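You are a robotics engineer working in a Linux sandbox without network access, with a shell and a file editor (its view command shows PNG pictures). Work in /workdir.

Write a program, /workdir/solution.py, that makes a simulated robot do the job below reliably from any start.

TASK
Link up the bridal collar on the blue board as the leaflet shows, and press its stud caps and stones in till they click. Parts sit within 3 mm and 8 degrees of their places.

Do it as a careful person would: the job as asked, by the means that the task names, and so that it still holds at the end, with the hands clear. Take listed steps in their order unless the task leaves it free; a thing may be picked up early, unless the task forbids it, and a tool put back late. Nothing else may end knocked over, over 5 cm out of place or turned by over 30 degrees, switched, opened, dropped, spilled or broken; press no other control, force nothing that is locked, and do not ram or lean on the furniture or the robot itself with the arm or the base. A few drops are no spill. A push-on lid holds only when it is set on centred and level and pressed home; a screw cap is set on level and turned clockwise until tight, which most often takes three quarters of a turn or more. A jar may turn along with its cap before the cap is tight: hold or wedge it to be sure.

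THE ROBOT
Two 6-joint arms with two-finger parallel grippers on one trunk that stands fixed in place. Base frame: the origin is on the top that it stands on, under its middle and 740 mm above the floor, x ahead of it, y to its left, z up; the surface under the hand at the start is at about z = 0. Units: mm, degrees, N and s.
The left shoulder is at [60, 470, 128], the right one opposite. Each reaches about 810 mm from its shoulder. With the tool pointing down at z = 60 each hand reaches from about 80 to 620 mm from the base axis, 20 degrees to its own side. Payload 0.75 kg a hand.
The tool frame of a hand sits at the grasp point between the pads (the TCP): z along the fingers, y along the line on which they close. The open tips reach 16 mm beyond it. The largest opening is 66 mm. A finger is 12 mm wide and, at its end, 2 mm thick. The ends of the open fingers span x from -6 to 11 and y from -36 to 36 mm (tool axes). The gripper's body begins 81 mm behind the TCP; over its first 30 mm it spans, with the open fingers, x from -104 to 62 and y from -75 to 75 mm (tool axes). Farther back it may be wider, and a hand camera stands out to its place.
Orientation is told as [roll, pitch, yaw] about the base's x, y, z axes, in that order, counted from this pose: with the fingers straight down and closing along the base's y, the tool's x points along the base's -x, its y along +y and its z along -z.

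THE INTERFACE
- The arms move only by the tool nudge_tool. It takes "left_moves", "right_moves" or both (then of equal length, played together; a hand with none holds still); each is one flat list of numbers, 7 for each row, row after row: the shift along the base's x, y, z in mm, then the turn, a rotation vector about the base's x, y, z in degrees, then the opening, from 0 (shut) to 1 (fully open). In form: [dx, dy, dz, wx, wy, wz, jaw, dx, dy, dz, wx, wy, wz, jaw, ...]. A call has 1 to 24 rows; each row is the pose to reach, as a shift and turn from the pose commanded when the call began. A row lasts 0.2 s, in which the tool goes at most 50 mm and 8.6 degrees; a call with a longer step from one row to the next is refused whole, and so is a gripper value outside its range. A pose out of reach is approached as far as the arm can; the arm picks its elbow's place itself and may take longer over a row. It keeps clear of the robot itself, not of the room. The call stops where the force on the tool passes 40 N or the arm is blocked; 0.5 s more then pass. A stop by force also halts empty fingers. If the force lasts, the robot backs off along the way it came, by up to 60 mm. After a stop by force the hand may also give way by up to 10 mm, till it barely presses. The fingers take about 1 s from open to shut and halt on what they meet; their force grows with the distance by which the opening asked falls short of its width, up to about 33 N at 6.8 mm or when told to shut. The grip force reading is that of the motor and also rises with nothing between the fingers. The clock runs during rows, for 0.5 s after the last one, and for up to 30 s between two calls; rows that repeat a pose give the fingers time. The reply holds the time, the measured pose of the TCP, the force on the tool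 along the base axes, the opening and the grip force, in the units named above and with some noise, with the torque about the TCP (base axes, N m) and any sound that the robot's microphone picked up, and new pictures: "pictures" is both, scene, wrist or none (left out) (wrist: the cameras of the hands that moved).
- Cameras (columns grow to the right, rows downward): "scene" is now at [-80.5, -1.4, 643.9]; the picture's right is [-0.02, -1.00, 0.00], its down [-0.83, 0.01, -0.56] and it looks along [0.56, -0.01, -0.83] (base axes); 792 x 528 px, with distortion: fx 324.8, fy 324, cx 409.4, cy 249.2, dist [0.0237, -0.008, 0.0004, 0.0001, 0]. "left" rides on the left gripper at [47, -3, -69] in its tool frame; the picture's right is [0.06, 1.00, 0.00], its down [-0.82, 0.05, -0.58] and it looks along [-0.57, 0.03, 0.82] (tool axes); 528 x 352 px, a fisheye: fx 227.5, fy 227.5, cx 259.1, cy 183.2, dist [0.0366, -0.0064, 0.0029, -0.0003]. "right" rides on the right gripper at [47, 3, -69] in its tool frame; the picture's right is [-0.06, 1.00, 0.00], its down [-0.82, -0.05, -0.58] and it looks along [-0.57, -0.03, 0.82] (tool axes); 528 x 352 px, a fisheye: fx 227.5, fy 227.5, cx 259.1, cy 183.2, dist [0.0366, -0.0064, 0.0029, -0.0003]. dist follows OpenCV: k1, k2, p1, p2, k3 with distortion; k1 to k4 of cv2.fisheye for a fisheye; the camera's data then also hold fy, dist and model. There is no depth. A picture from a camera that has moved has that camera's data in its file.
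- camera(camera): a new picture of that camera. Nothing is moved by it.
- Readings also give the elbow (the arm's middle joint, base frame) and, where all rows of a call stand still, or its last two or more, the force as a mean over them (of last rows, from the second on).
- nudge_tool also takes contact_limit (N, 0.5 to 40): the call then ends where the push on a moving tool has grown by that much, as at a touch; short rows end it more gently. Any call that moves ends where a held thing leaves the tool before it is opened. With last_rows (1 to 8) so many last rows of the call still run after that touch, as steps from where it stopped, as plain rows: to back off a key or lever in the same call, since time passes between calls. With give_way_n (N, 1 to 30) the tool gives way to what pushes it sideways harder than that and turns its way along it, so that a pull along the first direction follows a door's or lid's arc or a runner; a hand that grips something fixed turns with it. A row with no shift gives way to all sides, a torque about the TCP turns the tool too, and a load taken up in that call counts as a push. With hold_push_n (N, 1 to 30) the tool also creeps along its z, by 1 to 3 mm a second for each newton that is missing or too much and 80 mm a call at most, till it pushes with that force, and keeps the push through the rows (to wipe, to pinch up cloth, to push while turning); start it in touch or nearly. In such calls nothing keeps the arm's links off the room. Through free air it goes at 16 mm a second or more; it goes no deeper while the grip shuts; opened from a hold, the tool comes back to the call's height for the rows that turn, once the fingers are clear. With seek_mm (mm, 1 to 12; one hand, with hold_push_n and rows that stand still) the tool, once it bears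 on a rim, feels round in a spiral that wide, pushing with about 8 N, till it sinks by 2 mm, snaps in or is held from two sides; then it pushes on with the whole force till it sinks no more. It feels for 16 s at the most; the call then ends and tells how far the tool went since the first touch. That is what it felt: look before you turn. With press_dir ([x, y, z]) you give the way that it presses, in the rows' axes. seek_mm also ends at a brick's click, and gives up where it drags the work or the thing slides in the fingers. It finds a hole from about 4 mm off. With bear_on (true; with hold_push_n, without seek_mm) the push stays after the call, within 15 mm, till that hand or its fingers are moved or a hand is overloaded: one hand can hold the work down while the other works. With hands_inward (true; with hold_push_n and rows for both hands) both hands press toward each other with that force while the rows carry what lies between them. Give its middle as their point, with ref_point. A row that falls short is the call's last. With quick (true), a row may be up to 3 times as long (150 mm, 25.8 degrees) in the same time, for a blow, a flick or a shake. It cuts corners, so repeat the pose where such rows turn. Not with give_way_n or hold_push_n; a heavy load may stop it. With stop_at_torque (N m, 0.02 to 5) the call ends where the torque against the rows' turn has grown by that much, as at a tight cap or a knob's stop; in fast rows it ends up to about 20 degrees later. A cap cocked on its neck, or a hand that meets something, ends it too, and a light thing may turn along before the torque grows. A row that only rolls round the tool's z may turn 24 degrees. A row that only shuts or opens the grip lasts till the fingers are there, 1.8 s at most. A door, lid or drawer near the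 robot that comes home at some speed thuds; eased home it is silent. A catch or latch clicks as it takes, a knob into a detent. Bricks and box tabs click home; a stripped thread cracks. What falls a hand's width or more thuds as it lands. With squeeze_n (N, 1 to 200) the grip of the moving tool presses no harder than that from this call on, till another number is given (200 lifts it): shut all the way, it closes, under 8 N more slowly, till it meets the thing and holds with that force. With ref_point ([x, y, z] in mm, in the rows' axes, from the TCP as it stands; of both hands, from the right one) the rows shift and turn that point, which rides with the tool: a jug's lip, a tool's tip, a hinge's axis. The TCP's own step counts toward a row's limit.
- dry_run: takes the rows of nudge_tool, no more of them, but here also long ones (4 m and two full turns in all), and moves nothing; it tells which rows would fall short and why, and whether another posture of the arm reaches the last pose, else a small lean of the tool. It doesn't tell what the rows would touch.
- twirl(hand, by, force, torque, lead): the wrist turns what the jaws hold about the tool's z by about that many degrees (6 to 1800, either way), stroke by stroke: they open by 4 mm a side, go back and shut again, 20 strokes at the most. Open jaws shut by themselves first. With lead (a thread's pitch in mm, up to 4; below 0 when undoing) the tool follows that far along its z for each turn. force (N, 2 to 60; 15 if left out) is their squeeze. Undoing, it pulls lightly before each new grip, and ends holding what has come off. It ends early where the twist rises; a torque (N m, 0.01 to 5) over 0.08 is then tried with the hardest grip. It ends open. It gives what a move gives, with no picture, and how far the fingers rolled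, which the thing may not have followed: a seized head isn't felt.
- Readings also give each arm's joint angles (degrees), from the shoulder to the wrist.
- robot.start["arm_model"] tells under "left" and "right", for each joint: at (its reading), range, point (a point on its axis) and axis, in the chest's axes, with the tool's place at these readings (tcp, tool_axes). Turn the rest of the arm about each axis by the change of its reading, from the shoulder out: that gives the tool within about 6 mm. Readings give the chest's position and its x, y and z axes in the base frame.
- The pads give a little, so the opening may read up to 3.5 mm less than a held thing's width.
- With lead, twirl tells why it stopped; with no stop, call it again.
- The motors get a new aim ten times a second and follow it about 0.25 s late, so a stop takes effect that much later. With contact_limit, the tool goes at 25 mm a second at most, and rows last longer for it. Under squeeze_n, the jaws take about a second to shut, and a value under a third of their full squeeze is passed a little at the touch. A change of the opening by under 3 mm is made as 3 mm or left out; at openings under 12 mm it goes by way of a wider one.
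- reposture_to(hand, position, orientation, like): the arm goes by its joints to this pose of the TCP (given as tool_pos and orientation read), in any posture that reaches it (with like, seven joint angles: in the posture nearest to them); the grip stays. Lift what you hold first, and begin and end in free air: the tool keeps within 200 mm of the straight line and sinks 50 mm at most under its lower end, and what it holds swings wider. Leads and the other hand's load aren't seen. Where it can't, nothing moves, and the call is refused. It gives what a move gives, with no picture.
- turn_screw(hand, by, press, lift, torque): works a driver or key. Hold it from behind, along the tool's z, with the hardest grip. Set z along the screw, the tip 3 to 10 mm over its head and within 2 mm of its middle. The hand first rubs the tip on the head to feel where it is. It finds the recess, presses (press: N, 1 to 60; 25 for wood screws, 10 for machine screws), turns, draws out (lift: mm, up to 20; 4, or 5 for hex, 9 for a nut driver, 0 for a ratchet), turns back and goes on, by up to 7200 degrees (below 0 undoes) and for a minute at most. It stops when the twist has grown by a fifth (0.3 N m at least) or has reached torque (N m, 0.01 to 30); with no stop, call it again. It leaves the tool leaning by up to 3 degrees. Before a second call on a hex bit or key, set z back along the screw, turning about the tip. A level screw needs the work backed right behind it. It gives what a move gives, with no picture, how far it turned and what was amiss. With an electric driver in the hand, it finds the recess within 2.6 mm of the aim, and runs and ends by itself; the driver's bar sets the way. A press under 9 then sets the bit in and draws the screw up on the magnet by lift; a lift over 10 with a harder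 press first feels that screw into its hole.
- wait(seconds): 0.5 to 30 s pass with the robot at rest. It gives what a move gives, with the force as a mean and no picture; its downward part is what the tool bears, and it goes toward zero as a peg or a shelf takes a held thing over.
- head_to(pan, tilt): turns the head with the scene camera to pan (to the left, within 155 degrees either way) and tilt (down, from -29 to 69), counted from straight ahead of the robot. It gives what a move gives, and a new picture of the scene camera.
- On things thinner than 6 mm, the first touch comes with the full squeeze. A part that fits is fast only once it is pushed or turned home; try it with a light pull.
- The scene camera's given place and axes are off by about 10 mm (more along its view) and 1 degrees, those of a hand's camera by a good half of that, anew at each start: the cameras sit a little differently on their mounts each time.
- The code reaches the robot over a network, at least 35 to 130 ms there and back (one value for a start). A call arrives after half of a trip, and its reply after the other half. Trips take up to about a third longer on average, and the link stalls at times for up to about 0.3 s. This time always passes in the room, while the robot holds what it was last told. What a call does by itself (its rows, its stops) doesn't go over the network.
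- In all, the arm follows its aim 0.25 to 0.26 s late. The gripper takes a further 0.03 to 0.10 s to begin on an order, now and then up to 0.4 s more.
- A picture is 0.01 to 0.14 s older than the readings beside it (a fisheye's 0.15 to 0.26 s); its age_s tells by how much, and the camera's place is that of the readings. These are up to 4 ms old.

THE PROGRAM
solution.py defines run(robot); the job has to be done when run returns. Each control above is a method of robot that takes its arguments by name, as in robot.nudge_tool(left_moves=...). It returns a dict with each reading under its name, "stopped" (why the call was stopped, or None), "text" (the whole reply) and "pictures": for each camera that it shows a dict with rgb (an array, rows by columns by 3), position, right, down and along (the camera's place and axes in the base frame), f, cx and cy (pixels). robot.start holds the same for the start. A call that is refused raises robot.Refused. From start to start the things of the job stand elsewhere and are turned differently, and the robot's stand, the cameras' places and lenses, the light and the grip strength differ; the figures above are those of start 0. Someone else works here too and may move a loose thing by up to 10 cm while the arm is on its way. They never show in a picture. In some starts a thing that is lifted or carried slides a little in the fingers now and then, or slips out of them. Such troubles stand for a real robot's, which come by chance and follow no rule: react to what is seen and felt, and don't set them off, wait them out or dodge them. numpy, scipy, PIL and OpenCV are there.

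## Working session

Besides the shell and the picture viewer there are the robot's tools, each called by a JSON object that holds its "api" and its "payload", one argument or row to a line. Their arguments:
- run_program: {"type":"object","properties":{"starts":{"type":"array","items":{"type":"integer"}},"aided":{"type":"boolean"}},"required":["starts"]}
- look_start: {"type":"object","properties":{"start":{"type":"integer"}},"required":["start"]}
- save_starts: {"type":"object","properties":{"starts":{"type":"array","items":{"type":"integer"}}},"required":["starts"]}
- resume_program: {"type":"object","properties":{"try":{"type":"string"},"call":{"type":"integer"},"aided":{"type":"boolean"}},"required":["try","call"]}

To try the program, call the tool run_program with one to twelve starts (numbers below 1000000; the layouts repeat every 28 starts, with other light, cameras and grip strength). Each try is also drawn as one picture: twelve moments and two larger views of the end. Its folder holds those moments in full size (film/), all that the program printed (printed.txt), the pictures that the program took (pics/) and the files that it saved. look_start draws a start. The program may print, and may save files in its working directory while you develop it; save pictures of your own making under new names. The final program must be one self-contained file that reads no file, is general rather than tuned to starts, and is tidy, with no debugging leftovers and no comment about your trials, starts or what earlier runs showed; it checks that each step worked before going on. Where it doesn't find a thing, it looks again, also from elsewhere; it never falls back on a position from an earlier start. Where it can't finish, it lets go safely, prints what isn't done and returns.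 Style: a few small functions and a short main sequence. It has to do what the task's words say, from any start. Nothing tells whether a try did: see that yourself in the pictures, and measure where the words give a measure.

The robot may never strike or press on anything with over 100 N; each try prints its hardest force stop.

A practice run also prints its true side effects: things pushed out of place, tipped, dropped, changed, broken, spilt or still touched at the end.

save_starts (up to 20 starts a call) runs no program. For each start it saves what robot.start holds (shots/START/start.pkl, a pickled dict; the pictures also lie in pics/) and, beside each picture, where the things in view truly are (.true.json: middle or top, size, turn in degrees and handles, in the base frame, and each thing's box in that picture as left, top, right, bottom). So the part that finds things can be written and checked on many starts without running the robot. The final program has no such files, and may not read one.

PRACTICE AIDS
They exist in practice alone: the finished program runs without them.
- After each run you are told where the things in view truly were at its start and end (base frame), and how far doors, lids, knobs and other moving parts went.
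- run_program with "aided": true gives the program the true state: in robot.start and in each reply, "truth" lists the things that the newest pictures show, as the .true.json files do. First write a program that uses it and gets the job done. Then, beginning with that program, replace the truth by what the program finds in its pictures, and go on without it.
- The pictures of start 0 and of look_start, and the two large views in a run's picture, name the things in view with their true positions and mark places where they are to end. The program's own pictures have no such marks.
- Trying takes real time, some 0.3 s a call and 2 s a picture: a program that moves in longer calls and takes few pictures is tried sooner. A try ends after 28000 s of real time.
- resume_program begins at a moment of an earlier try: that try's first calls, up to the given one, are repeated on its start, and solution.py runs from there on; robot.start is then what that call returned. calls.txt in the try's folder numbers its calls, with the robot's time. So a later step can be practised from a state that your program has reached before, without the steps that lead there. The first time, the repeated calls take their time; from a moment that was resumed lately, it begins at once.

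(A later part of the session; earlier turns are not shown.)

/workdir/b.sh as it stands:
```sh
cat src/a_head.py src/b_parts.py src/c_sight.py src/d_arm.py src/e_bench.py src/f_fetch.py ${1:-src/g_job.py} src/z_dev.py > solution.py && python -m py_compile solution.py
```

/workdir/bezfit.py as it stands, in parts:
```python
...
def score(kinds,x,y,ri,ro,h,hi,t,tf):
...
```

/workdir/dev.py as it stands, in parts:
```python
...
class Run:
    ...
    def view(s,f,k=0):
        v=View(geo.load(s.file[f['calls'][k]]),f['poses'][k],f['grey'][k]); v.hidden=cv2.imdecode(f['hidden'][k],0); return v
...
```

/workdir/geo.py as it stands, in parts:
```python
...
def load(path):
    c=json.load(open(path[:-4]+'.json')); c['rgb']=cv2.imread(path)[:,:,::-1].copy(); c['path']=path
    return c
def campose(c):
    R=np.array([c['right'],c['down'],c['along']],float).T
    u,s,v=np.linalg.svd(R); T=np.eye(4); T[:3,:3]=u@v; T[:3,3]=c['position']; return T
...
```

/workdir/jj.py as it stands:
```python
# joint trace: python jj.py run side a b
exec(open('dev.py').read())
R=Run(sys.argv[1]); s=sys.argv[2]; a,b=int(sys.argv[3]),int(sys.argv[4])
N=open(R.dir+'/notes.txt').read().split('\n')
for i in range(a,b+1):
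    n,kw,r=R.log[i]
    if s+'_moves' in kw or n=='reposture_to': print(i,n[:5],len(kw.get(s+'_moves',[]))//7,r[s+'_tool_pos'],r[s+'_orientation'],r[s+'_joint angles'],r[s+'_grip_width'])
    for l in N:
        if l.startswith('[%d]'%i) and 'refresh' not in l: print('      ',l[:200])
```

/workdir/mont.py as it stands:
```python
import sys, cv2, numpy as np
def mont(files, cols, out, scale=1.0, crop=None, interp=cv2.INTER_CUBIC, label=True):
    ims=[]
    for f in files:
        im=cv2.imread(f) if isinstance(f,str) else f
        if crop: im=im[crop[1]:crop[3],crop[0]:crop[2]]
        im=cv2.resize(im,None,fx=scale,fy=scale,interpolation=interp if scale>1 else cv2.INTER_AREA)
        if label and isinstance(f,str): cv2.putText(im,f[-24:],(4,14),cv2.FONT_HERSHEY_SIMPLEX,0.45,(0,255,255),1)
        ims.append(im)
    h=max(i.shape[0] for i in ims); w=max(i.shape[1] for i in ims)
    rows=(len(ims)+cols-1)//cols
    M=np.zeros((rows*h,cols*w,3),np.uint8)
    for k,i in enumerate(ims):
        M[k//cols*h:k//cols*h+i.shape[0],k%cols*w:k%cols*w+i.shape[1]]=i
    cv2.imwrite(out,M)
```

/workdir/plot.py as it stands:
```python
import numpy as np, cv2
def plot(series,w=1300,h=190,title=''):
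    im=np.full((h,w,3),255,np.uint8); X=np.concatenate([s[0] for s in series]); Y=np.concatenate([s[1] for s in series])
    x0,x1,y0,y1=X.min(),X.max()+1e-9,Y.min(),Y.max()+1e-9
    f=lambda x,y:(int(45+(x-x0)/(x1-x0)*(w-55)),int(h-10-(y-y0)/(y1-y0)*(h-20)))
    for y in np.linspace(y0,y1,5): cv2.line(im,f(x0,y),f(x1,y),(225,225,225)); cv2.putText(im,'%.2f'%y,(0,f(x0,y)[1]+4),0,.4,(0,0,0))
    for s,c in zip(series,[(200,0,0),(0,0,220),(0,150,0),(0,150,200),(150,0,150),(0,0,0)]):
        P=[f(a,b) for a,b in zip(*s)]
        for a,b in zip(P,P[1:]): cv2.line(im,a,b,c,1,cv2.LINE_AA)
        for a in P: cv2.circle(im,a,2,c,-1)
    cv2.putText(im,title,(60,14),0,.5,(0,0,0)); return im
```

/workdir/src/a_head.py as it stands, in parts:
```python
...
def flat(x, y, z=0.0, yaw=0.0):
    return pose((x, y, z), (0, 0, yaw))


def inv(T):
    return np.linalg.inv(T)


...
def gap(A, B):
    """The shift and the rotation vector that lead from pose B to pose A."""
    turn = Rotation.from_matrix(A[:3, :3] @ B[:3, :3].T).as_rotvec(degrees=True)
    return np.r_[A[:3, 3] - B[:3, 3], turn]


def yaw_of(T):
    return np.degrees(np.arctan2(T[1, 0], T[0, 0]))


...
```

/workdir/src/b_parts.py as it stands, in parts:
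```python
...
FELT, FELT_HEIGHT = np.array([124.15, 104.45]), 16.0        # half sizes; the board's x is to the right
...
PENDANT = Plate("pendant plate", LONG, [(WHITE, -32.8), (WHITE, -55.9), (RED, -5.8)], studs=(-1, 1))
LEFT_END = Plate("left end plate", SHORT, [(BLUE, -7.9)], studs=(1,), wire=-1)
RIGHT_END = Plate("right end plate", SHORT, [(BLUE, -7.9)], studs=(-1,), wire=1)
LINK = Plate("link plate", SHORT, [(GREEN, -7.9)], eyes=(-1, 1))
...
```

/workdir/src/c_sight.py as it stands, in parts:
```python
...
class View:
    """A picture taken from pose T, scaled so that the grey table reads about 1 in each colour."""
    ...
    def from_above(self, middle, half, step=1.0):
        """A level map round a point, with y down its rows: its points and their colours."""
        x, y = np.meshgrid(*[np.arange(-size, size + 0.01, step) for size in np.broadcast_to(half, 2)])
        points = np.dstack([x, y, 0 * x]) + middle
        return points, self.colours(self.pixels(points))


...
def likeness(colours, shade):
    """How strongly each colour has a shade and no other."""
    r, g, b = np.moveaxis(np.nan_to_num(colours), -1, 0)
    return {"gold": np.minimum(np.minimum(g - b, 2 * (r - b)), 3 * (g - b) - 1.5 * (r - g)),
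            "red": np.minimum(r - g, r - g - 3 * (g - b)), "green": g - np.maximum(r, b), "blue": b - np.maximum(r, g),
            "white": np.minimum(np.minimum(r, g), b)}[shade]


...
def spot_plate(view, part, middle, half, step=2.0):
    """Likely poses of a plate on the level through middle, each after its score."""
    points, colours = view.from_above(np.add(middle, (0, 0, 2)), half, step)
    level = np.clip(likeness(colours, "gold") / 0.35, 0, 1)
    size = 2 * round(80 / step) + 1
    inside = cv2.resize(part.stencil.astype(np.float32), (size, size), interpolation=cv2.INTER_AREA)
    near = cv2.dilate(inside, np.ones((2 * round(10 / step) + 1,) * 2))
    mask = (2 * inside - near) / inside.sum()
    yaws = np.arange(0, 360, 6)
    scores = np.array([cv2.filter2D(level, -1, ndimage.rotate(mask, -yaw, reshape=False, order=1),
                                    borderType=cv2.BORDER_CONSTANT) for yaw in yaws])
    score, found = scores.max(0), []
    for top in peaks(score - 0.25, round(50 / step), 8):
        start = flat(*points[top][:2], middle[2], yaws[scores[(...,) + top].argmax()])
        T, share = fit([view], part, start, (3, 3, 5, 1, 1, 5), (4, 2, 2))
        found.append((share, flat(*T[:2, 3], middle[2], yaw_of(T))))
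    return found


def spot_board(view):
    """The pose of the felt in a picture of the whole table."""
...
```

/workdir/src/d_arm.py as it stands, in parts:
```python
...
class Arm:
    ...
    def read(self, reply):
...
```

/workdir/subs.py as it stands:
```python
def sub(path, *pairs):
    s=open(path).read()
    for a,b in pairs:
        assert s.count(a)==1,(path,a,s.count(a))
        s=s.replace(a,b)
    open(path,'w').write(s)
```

View /workdir/runs/022_start27/film.png

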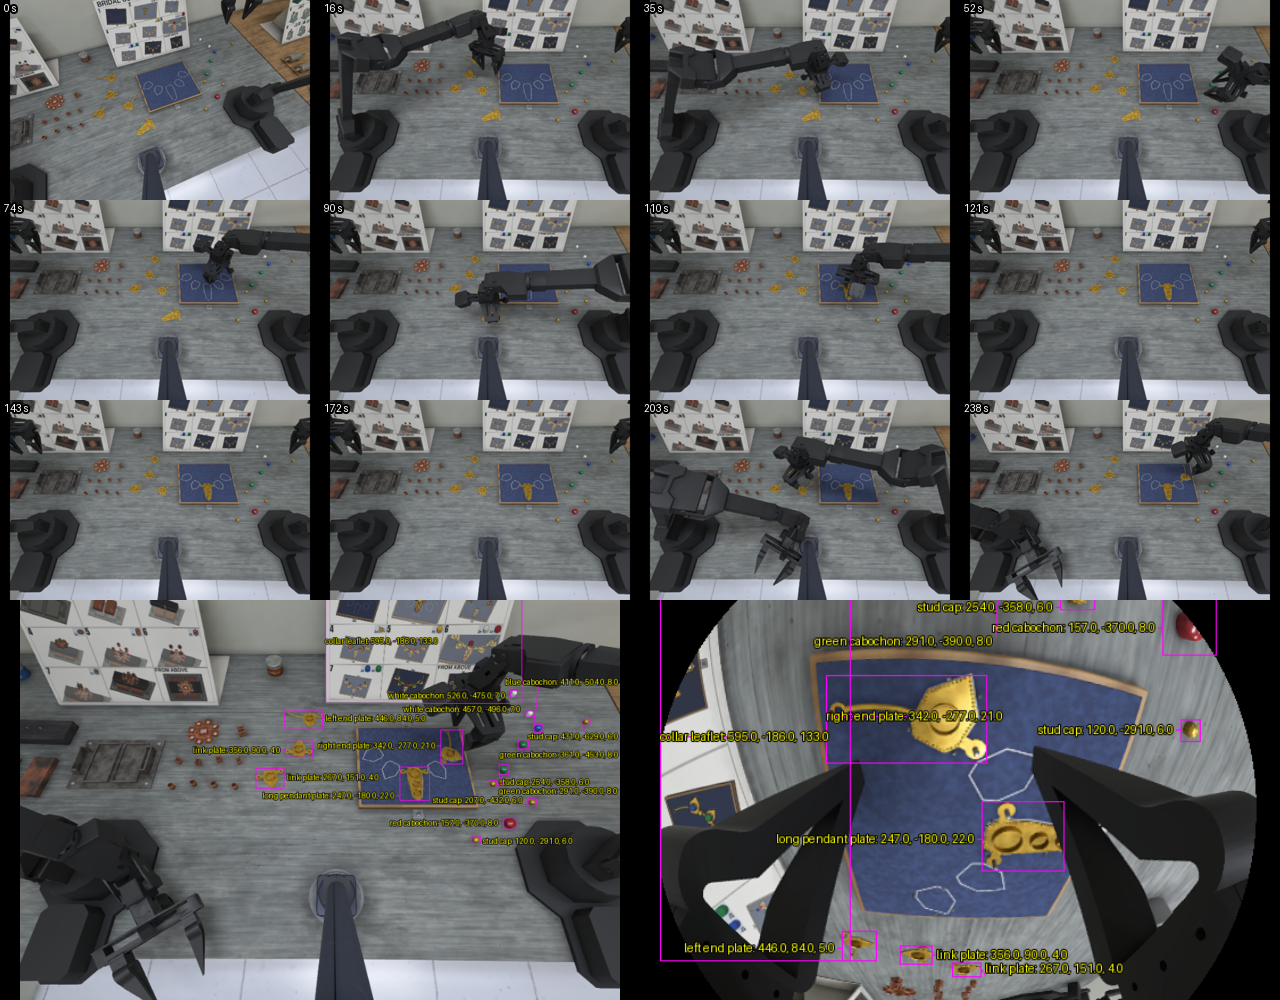

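```bash
cd /workdir && grep -n "loose\|plan\|TROUBLE" runs/022_start27/notes.txt | head -20 | cut -c1-200; cat > t1.py <<'E'
exec(open('dev.py').read())
R=Run('022_start27')
sc=[i for i,l in enumerate(R.log) if 'scene' in l[2]['pictures']]
print(sc)
f=[f for f in R.fits if f['by']=='spot_plate'][0]
v=R.view(f); print(f['calls'],f['grey'])
for c in sc[2:5]:
    v=View(geo.load(R.file[c]),f['poses'][0],f['grey'][0])
    pts,col=v.from_above((330,50,2),(160,160),1.0)
    lv=np.clip(likeness(col,'gold')/0.35,0,1)
    im=np.hstack([np.clip(np.nan_to_num(col)*110,0,255)[:,:,::-1],np.dstack([lv*255]*3)]).astype(np.uint8)
    print(c,[(round(s,2),T[:2,3].round()) for s,T in spot_plate(v,RIGHT_END,(290,0,0),(340,680))])
cv2.imwrite('v/a.png',cv2.resize(im,None,fx=2,fy=2))
E
python t1.py
```

```text
22:[50] loose pendant plate [(np.float64(1.0), 153.0, -52.0, 0.0), (np.float64(0.57), 287.0, 144.0, 0.0), (np.float64(0.55), 347.0, 78.0, 0.0)]
23:[50] plan pendant plate right 1.27 lean 0.0 direct
24:[54] loose pendant plate [(np.float64(1.0), 151.0, -53.0, 0.0)]
26:[54] plan pendant plate right 1.54 lean 1.14 direct
36:[74] loose right end plate []
37:[75] loose right end plate []
38:[76] loose right end plate []
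39:[78] loose right end plate []
40:[81] loose right end plate []
41:[84] loose right end plate []
42:[87] loose right end plate []
43:[90] loose right end plate []
44:[93] loose right end plate []
45:[96] loose right end plate []
46:[99] loose right end plate []
48:[104] loose right end plate [(np.float64(0.82), 274.0, 15.0, 0.0), (np.float64(0.56), 284.0, 143.0, 0.0)]
49:[104] plan right end plate right 0.45 lean 0.0 direct
55:[115] loose right end plate [(np.float64(0.98), 274.0, 16.0, 0.0)]
57:[115] plan right end plate right 0.54 lean 0.49 direct
75:[144] TROUBLE the left arm was stopped: stopped in row 3 (left hand): the force on the tool passed its limit at 200 N (the readings are from after the stop); the commanded pose is now the measured 
[0, 5, 50, 74, 75, 76]
[50] [array([ 91.49,  95.19, 102.07])]
50 []
74 [(np.float64(0.23), array([ 254., -195.])), (np.float64(0.46), array([ 291., -196.]))]
75 [(np.float64(0.23), array([ 254., -195.])), (np.float64(0.46), array([ 291., -196.]))]
```

View /workdir/v/a.png

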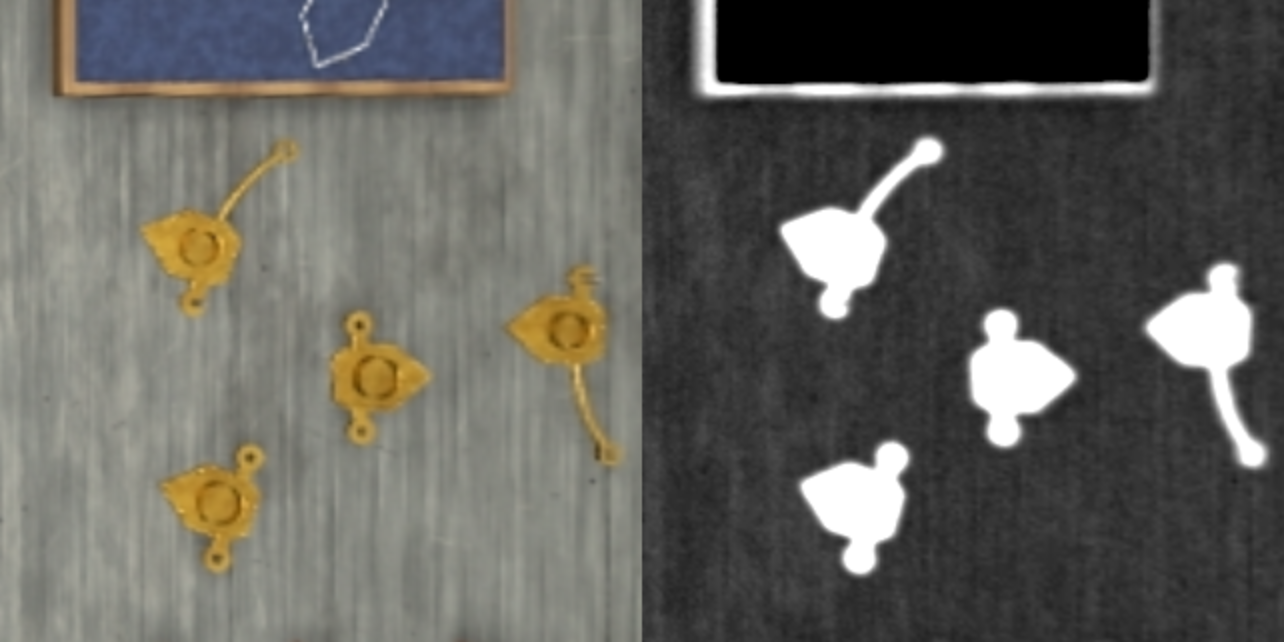

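```bash
cd /workdir && cp -r src old/src_022 && python - <<'E'
from subs import sub
sub('src/c_sight.py',
('''np.clip(likeness(colours, "gold") / 0.35, 0, 1)''','''np.clip(likeness(colours, "gold") / 0.7, 0, 1)'''),
('''    near = cv2.dilate(inside, np.ones((2 * round(10 / step) + 1,) * 2))
    mask = (2 * inside - near) / inside.sum()
''','''    outside = cv2.dilate(inside, np.ones((2 * round(8 / step) + 1,) * 2)) - inside
    mask = inside / inside.sum() - outside / outside.sum()
'''),
('peaks(score - 0.25, round(50 / step), 8)','peaks(score - 0.2, round(50 / step), 10)'))
E
cat > t2.py <<'E'
exec(open('dev.py').read())
N={'long pendant plate':PENDANT,'left end plate':LEFT_END,'right end plate':RIGHT_END,'link plate':LINK}
OFF={PENDANT:(0.5,32.5),LINK:(-.5,13),RIGHT_END:(-16,8),LEFT_END:(16,8)}
_p=peaks; SC=[]
def peaks(score,a,c=6):
    t=_p(score,a,c); SC[:]=[score[x]+0.2 for x in t]; return t
for i in range(28):
    c=geo.load(f'shots/{i}/pics/000_scene.png'); T=geo.campose(c)
    v=View(c,T,1); grey=np.nanmedian(v.from_above((300,-330,0),(150,120),4)[1],(0,1)); v=View(c,T,grey)
    B,sh=spot_board(v); tr=json.load(open(f'shots/{i}/pics/000_scene.true.json'))['things']
    Bl=flat(*B[:2,3],FELT_HEIGHT,yaw_of(B)); v.T=Bl@inv(B)@v.T; out=[]
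    for n,p in N.items():
        true=[flat(*t['centre'][:2],0,t['yaw'])@flat(*OFF.get(p,(0,0))) for t in tr if t['name']==n]
        C=spot_plate(v,p,(290,0,0),(340,680))
        hit=[any(np.linalg.norm(gap(S,t)[:2])<48 and abs(gap(S,t)[5])<20 for t in true) for s,S in C]
        out.append(n[:2]+('' if sum(hit)==len(true) else '!!')+' %.2f r%d %.2f/%.2f'%(min([s for s,h in zip(SC,hit) if h]+[9]),max([k for k,h in enumerate(hit) if h]+[-1]),min([s for (s,S),h in zip(C,hit) if h]+[9]),max([s for (s,S),h in zip(C,hit) if not h]+[0])))
    print(i,' | '.join(out),flush=True)
E
python t1.py; python t2.py
```

```text
[0, 5, 50, 74, 75, 76]
[50] [array([ 91.49,  95.19, 102.07])]
50 [(np.float64(0.93), array([276.,  16.])), (np.float64(0.57), array([349.,  78.])), (np.float64(0.57), array([286., 143.])), (np.float64(0.52), array([461.,  55.])), (np.float64(0.47), array([151., -52.]))]
74 [(np.float64(0.94), array([276.,  16.])), (np.float64(0.58), array([349.,  78.])), (np.float64(0.58), array([286., 143.])), (np.float64(0.46), array([ 291., -196.])), (np.float64(0.5), array([461.,  55.]))]
75 [(np.float64(0.95), array([276.,  16.])), (np.float64(0.58), array([349.,  78.])), (np.float64(0.57), array([286., 143.])), (np.float64(0.46), array([ 291., -196.])), (np.float64(0.51), array([461.,  55.]))]
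0 lo 0.68 r0 0.97/0.57 | le 0.52 r3 0.81/0.58 | ri 0.56 r2 0.83/0.56 | li 0.62 r1 0.84/0.74
1 lo 0.71 r0 0.97/0.57 | le 0.57 r3 0.85/0.57 | ri 0.62 r1 0.79/0.56 | li 0.65 r1 0.85/0.77
2 lo 0.83 r0 0.94/0.57 | le 0.57 r4 0.81/0.57 | ri 0.66 r1 0.79/0.56 | li 0.71 r1 0.87/0.73
3 lo 0.63 r0 0.99/0.57 | le 0.56 r3 0.85/0.57 | ri 0.59 r2 0.93/0.58 | li 0.80 r1 0.98/0.79
4 lo 0.65 r0 0.99/0.57 | le 0.54 r1 0.85/0.56 | ri 0.51 r2 0.81/0.56 | li 0.55 r1 0.85/0.79
5 lo 0.84 r0 1.00/0.57 | le 0.59 r2 0.78/0.60 | ri 0.57 r3 0.77/0.56 | li 0.64 r2 0.85/0.84
6 lo 0.77 r0 0.99/0.57 | le 0.56 r3 0.66/0.56 | ri 0.59 r0 0.84/0.55 | li 0.58 r2 0.86/0.76
7 lo 0.72 r0 0.99/0.57 | le!! 9.00 r-1 9.00/0.58 | ri 0.59 r0 0.88/0.58 | li 0.60 r2 0.89/0.76
8 lo 0.84 r0 1.00/0.57 | le 0.62 r3 0.89/0.57 | ri 0.64 r1 0.77/0.57 | li 0.69 r1 0.89/0.80
9 lo 0.65 r0 0.98/0.57 | le 0.63 r2 0.87/0.58 | ri 0.59 r3 0.79/0.58 | li 0.69 r1 0.99/0.78
10 lo 0.81 r0 1.00/0.56 | le 0.62 r2 0.78/0.57 | ri 0.72 r1 0.81/0.56 | li 0.56 r4 0.90/0.77
11 lo 0.69 r0 0.99/0.57 | le 0.55 r2 0.80/0.57 | ri 0.59 r0 0.85/0.57 | li 0.57 r2 0.86/0.76
12 lo 0.78 r0 0.98/0.57 | le 0.66 r2 0.81/0.54 | ri 0.66 r2 0.76/0.56 | li 0.73 r1 0.86/0.74
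13 lo 0.75 r0 1.00/0.57 | le 0.55 r2 0.82/0.57 | ri 0.57 r2 0.81/0.56 | li 0.53 r4 0.84/0.74
14 lo 0.67 r0 0.99/0.57 | le 0.47 r5 0.79/0.58 | ri 0.55 r1 0.81/0.58 | li 0.58 r1 0.86/0.78
15 lo 0.73 r0 0.97/0.57 | le 0.55 r2 0.78/0.57 | ri 0.58 r1 0.83/0.57 | li 0.52 r4 0.88/0.76
16 lo 0.72 r0 0.98/0.57 | le 0.58 r3 0.79/0.56 | ri 0.65 r2 0.90/0.56 | li 0.72 r1 0.92/0.74
17 lo 0.68 r0 0.97/0.57 | le 0.57 r3 0.82/0.59 | ri 0.58 r2 0.78/0.57 | li 0.68 r1 0.89/0.76
18 lo 0.83 r0 1.00/0.57 | le 0.57 r4 0.77/0.57 | ri 0.61 r2 0.79/0.57 | li 0.63 r2 0.97/0.80
19 lo 0.75 r0 0.98/0.57 | le 0.54 r4 0.81/0.57 | ri 0.57 r3 0.78/0.58 | li 0.68 r1 0.90/0.79
20 lo 0.73 r0 0.99/0.57 | le 0.61 r1 0.91/0.56 | ri 0.65 r1 0.89/0.58 | li 0.62 r2 0.99/0.77
21 lo 0.63 r0 0.99/0.57 | le 0.50 r4 0.77/0.57 | ri 0.57 r2 0.80/0.54 | li 0.70 r1 0.89/0.77
22 lo 0.70 r0 1.00/0.57 | le 0.60 r3 0.80/0.55 | ri 0.66 r2 0.82/0.56 | li 0.78 r1 0.87/0.73
23 lo 0.68 r0 0.99/0.57 | le 0.52 r4 0.81/0.58 | ri 0.78 r0 0.94/0.58 | li 0.60 r2 0.88/0.74
24 lo 0.77 r0 1.00/0.57 | le 0.58 r4 0.84/0.58 | ri 0.64 r2 0.77/0.58 | li 0.71 r1 0.88/0.75
25 lo 0.74 r0 0.97/0.57 | le 0.53 r5 0.44/0.58 | ri 0.58 r2 0.77/0.57 | li 0.64 r1 0.90/0.73
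26 lo 0.80 r0 1.00/0.57 | le 0.67 r2 0.85/0.58 | ri 0.72 r0 0.95/0.57 | li 0.73 r1 0.95/0.83
27 lo 0.78 r0 1.00/0.57 | le 0.67 r1 0.85/0.60 | ri 0.71 r0 0.94/0.58 | li 0.73 r1 0.98/0.80
```

```bash
cd /workdir && python jj.py 022_start26 right 255 300 | cut -c1-210; python jj.py 022_start5 right 395 420 | cut -c1-210;  python jj.py 022_start5 left 395 420 | cut -c1-210 | grep nudge
```

```text
255 nudge 4 [305.6, -249.4, 76.9] [0.1, -0.6, 33.8] [41.9, 1.7, 0.0, 118.2, 0.0, 59.5, 8.0] 0.0
256 nudge 11 [316.5, -465.4, 227.5] [0.1, -0.9, -0.3] [1.0, -19.9, 0.0, 110.6, 0.0, 88.5, 1.3] 0.0
       [257] loose stud cap [(np.float32(1.23), 410.0, -390.0, 0.0)]
       [257] plan stud cap right 3.59 lean 0.0 direct
258 nudge 24 [389.8, -385.1, 82.7] [-0.5, -0.2, 87.4] [14.4, 2.9, 0.0, 115.5, 0.0, 61.2, -73.0] 65.7
259 nudge 3 [417.7, -387.4, 74.6] [0.0, -0.2, 87.6] [12.9, 8.3, 0.0, 109.9, 0.1, 61.7, -74.8] 65.7
260 nudge 2 [424.0, -385.0, 77.7] [-0.8, -0.1, 88.0] [13.2, 8.8, 0.0, 108.6, -0.2, 61.8, -74.8] 65.7
       [261] loose stud cap [(np.float32(1.49), 411.0, -390.0, 0.0)]
       [261] measure stud cap [ 410.62 -390.26    0.      0.      0.      0.  ] 0.92
       [261] plan stud cap right 3.59 lean 0.0 direct
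262 nudge 3 [428.2, -382.5, 42.2] [-1.7, -0.5, 87.6] [13.4, 12.4, 0.0, 111.2, -0.1, 54.6, -74.3] 23.2
263 nudge 2 [425.0, -383.4, 39.5] [-1.2, -0.3, 87.4] [13.4, 12.5, 0.0, 111.8, -0.1, 54.6, -74.1] 23.2
       [264] measure stud cap [ 410.68 -390.65    0.      0.      0.      0.  ] 0.95
265 nudge 4 [424.6, -384.5, 19.7] [-0.9, -0.3, 87.5] [13.2, 14.8, 0.0, 113.0, 0.0, 51.4, -74.3] 23.2
266 nudge 2 [424.3, -384.6, 19.2] [-0.8, -0.2, 87.5] [13.2, 14.8, 0.0, 113.0, 0.0, 51.3, -74.3] 11.5
       [266] at grasp [-0.1   0.62  0.11 -0.05 -0.05  0.13]
       [267] in hand stud cap [ 0.08 -0.19  0.03  0.    0.    0.  ] 1.0 11.5
268 nudge 4 [424.0, -384.6, 40.4] [-0.2, -0.2, 87.6] [13.2, 12.7, 0.0, 111.2, 0.1, 55.9, -74.5] 11.5
269 nudge 17 [328.5, -128.6, 60.1] [-0.1, -0.4, 53.7] [51.9, 20.6, 0.0, 94.6, -0.1, 64.4, -1.9] 11.5
       [270] in hand stud cap [-0.08  0.05  0.01 -0.    0.    0.  ] 1.0 11.5
271 nudge 6 [307.0, -105.5, 50.4] [0.2, 0.0, 53.6] [55.8, 22.7, 0.0, 93.3, 0.2, 64.0, 2.1] 11.5
272 nudge 5 [307.1, -105.5, 50.3] [0.2, 0.0, 53.6] [55.8, 22.7, 0.0, 93.4, 0.2, 63.9, 2.1] 0.0
       [272] REPLY t=424.7 ['stopped in row 1 (right hand): the held thing left the tool; the commanded pose is now the measured one']
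       [272] TROUBLE the right arm was stopped: stopped in row 1 (right hand): the held thing left the tool; the commanded pose is now the measured one
273 nudge 2 [307.0, -105.4, 50.3] [0.2, 0.0, 53.5] [55.8, 22.7, 0.0, 93.3, 0.3, 64.0, 2.1] 8.1
274 nudge 4 [308.4, -103.2, 87.3] [0.2, -1.1, 53.6] [55.8, 19.7, 0.0, 90.4, 0.2, 68.8, 2.1] 8.1
275 nudge 14 [317.3, -463.5, 232.6] [0.1, -1.7, -0.1] [1.4, -20.3, 0.0, 109.9, 0.0, 88.8, 1.4] 8.1
276 repos 0 [317.4, -463.5, 233.0] [0.1, -1.7, -0.1] [1.4, -20.3, 0.0, 109.8, 0.0, 88.8, 1.4] 8.1
277 repos 0 [317.4, -463.6, 233.0] [0.1, -1.7, -0.1] [1.4, -20.3, 0.0, 109.8, 0.0, 88.8, 1.4] 8.1
       [277] plan stud cap right 66.8 lean 0.0 direct
278 nudge 14 [305.8, -111.1, 87.9] [0.0, 0.6, 56.1] [55.6, 19.4, 0.0, 90.8, 0.0, 70.4, -0.5] 66.0
279 nudge 2 [305.9, -106.1, 92.0] [0.0, -0.1, 55.6] [55.9, 19.4, 0.0, 90.0, 0.0, 70.6, 0.3] 66.0
       [280] loose stud cap []
281 nudge 13 [316.0, -467.3, 225.6] [0.0, -0.6, -0.5] [0.6, -19.8, 0.0, 110.8, 0.0, 88.5, 1.0] 66.0
       [282] loose stud cap []
       [283] loose stud cap []
       [284] loose stud cap []
       [286] loose stud cap []
288 nudge 21 [142.5, -730.9, 176.2] [0.3, 24.4, -75.1] [-73.2, 0.9, 0.0, 102.4, 1.1, 101.1, 1.9] 66.0
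       [289] loose stud cap []
290 nudge 21 [313.6, -467.0, 226.0] [0.0, -0.6, 0.0] [0.7, -20.3, 0.0, 111.2, 0.0, 88.6, 0.7] 66.0
       [292] loose stud cap []
294 nudge 8 [317.2, -581.6, 177.2] [0.2, 24.5, -25.3] [-24.0, 2.1, 0.0, 100.7, 0.7, 101.7, 1.3] 66.0
       [295] loose stud cap []
296 nudge 8 [316.3, -466.5, 227.6] [0.0, -1.3, -0.2] [0.8, -20.3, 0.0, 110.8, 0.0, 88.2, 0.9] 66.0
       [298] loose stud cap []
300 nudge 8 [316.1, -353.0, 181.0] [-0.1, 24.6, 24.8] [24.7, 2.3, 0.0, 99.8, -0.2, 102.6, -0.2] 66.0
395 nudge 6 [230.0, 6.6, 43.1] [1.0, -18.7, 122.8] [64.0, 29.8, 0.0, 85.1, 19.5, 57.6, -68.5] 19.9
       [395] land [ 0.5  -0.75] [ 1.93 -2.63  4.5   0.33 -0.3   0.3 ] [ 0.5 -3.7  9.7]
396 nudge 4 [230.8, 10.4, 43.2] [0.8, -19.1, 122.4] [64.0, 30.2, 0.0, 84.5, 19.8, 57.3, -68.1] 19.9
       [396] land [ 0.5  -0.75] [ 2.75  1.33  4.7   0.77 -0.24 -0.17] [-4.  -9.8  3.4]
397 nudge 3 [229.7, 7.3, 47.7] [1.5, -18.5, 122.2] [64.0, 29.7, 0.0, 84.3, 19.3, 58.7, -67.5] 19.9
398 nudge 5 [228.5, 7.8, 43.1] [1.3, -18.7, 122.6] [64.1, 30.0, 0.0, 84.8, 19.6, 57.9, -68.1] 19.9
       [398] land [ 0.5  -0.75] [ 0.3  -1.46  4.48  0.18 -0.05  0.2 ] [ 0.8 -2.7  8.3]
399 nudge 3 [229.0, 10.0, 42.6] [1.0, -19.1, 122.5] [64.1, 30.1, 0.0, 84.7, 19.9, 57.4, -68.3] 19.9
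       [399] land [ 0.5  -0.75] [ 0.87  0.91  4.07  0.67 -0.08 -0.  ] [-2.5 -7.6  6.2]
400 nudge 3 [229.3, 7.7, 47.6] [1.3, -18.5, 122.6] [64.1, 29.7, 0.0, 84.2, 19.2, 58.7, -67.7] 19.9
401 nudge 5 [228.9, 7.2, 43.0] [1.3, -18.6, 122.4] [64.1, 29.9, 0.0, 85.0, 19.4, 57.8, -67.9] 19.9
       [401] land [ 0.5 -1. ] [ 0.73 -2.09  4.38  0.1  -0.09 -0.  ] [ 1.6 -1.3 10.6]
402 nudge 4 [229.2, 9.6, 42.8] [0.9, -18.9, 122.4] [64.2, 30.1, 0.0, 84.8, 19.7, 57.4, -68.0] 19.9
       [402] land [ 0.5 -1. ] [ 1.12  0.48  4.27  0.56 -0.25 -0.13] [-2.7 -9.2  4.7]
403 nudge 3 [229.1, 9.4, 49.8] [1.3, -18.5, 122.4] [64.2, 29.8, 0.0, 83.7, 19.1, 59.1, -67.2] 19.9
404 nudge 6 [228.9, 9.1, 42.6] [1.3, -18.6, 122.2] [64.2, 30.3, 0.0, 84.5, 19.5, 57.9, -67.6] 19.9
       [404] land [ 0.25 -1.  ] [ 0.71 -0.18  4.    0.11 -0.08 -0.2 ] [ 1.5 -0.1  9.6]
405 nudge 3 [228.5, 9.9, 41.7] [1.3, -19.2, 122.2] [64.1, 30.2, 0.0, 84.8, 20.2, 57.4, -68.2] 20.2
       [405] land [ 0.25 -1.  ] [ 0.28  0.79  3.15  0.61  0.22 -0.2 ] [ 1.6  3.6 10.9]
406 nudge 2 [229.0, 7.7, 38.4] [1.3, -18.7, 122.3] [64.1, 30.4, 0.0, 85.1, 19.8, 57.1, -68.2] 28.1
407 nudge 5 [229.6, 8.2, 67.0] [1.3, -18.6, 122.4] [64.1, 28.3, 0.0, 82.8, 18.8, 61.4, -66.5] 28.1
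408 nudge 5 [228.0, 15.1, 54.7] [1.3, 2.0, 121.6] [71.2, 37.7, 0.0, 66.7, -0.8, 77.9, -50.2] 0.0
409 nudge 4 [228.3, 16.2, 53.2] [0.7, 1.7, 121.8] [71.2, 37.6, 0.0, 67.2, -0.9, 76.9, -50.4] 0.0
       [409] bear 4 [ 0.78  2.04  5.2   0.7  -0.35 -0.08] [-0.5 -3.5  9.6] 0
410 nudge 4 [228.1, 14.4, 76.3] [1.3, 1.9, 121.8] [71.1, 36.5, 0.0, 64.7, -0.7, 81.1, -50.6] 0.0
       [410] TROUBLE the red stone has not clicked in
411 nudge 2 [228.3, 14.4, 76.7] [1.3, 1.9, 121.8] [71.1, 36.5, 0.0, 64.6, -0.7, 81.1, -50.6] 8.0
412 nudge 5 [228.3, 15.4, 106.0] [1.3, 1.9, 121.8] [71.1, 35.7, 0.0, 60.4, -0.7, 86.2, -50.6] 8.0
413 nudge 24 [297.6, -457.6, 227.3] [-0.7, 2.0, 1.8] [3.5, -21.6, 0.0, 112.0, -0.6, 91.6, 1.6] 8.0
414 repos 0 [297.7, -457.6, 227.5] [-0.7, 1.9, 1.8] [3.5, -21.6, 0.0, 112.0, -0.6, 91.7, 1.6] 8.0
415 repos 0 [297.8, -457.6, 227.3] [-0.7, 2.0, 1.8] [3.5, -21.6, 0.0, 111.9, -0.6, 91.7, 1.6] 8.0
       [415] plan red stone left 63.82 lean 0.0 direct
       [417] loose red stone []
       [419] loose red stone []
       [420] loose red stone []
416 nudge 19 [226.7, 19.6, 91.2] [0.6, 2.3, -71.3] [70.0, 28.9, 0.0, 74.9, -0.7, 78.6, -1.3] 65.9
418 nudge 19 [291.8, 483.6, 227.8] [0.5, 1.5, -1.3] [-2.8, -23.1, 0.0, 113.1, -0.6, 91.5, -4.2] 65.9
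```

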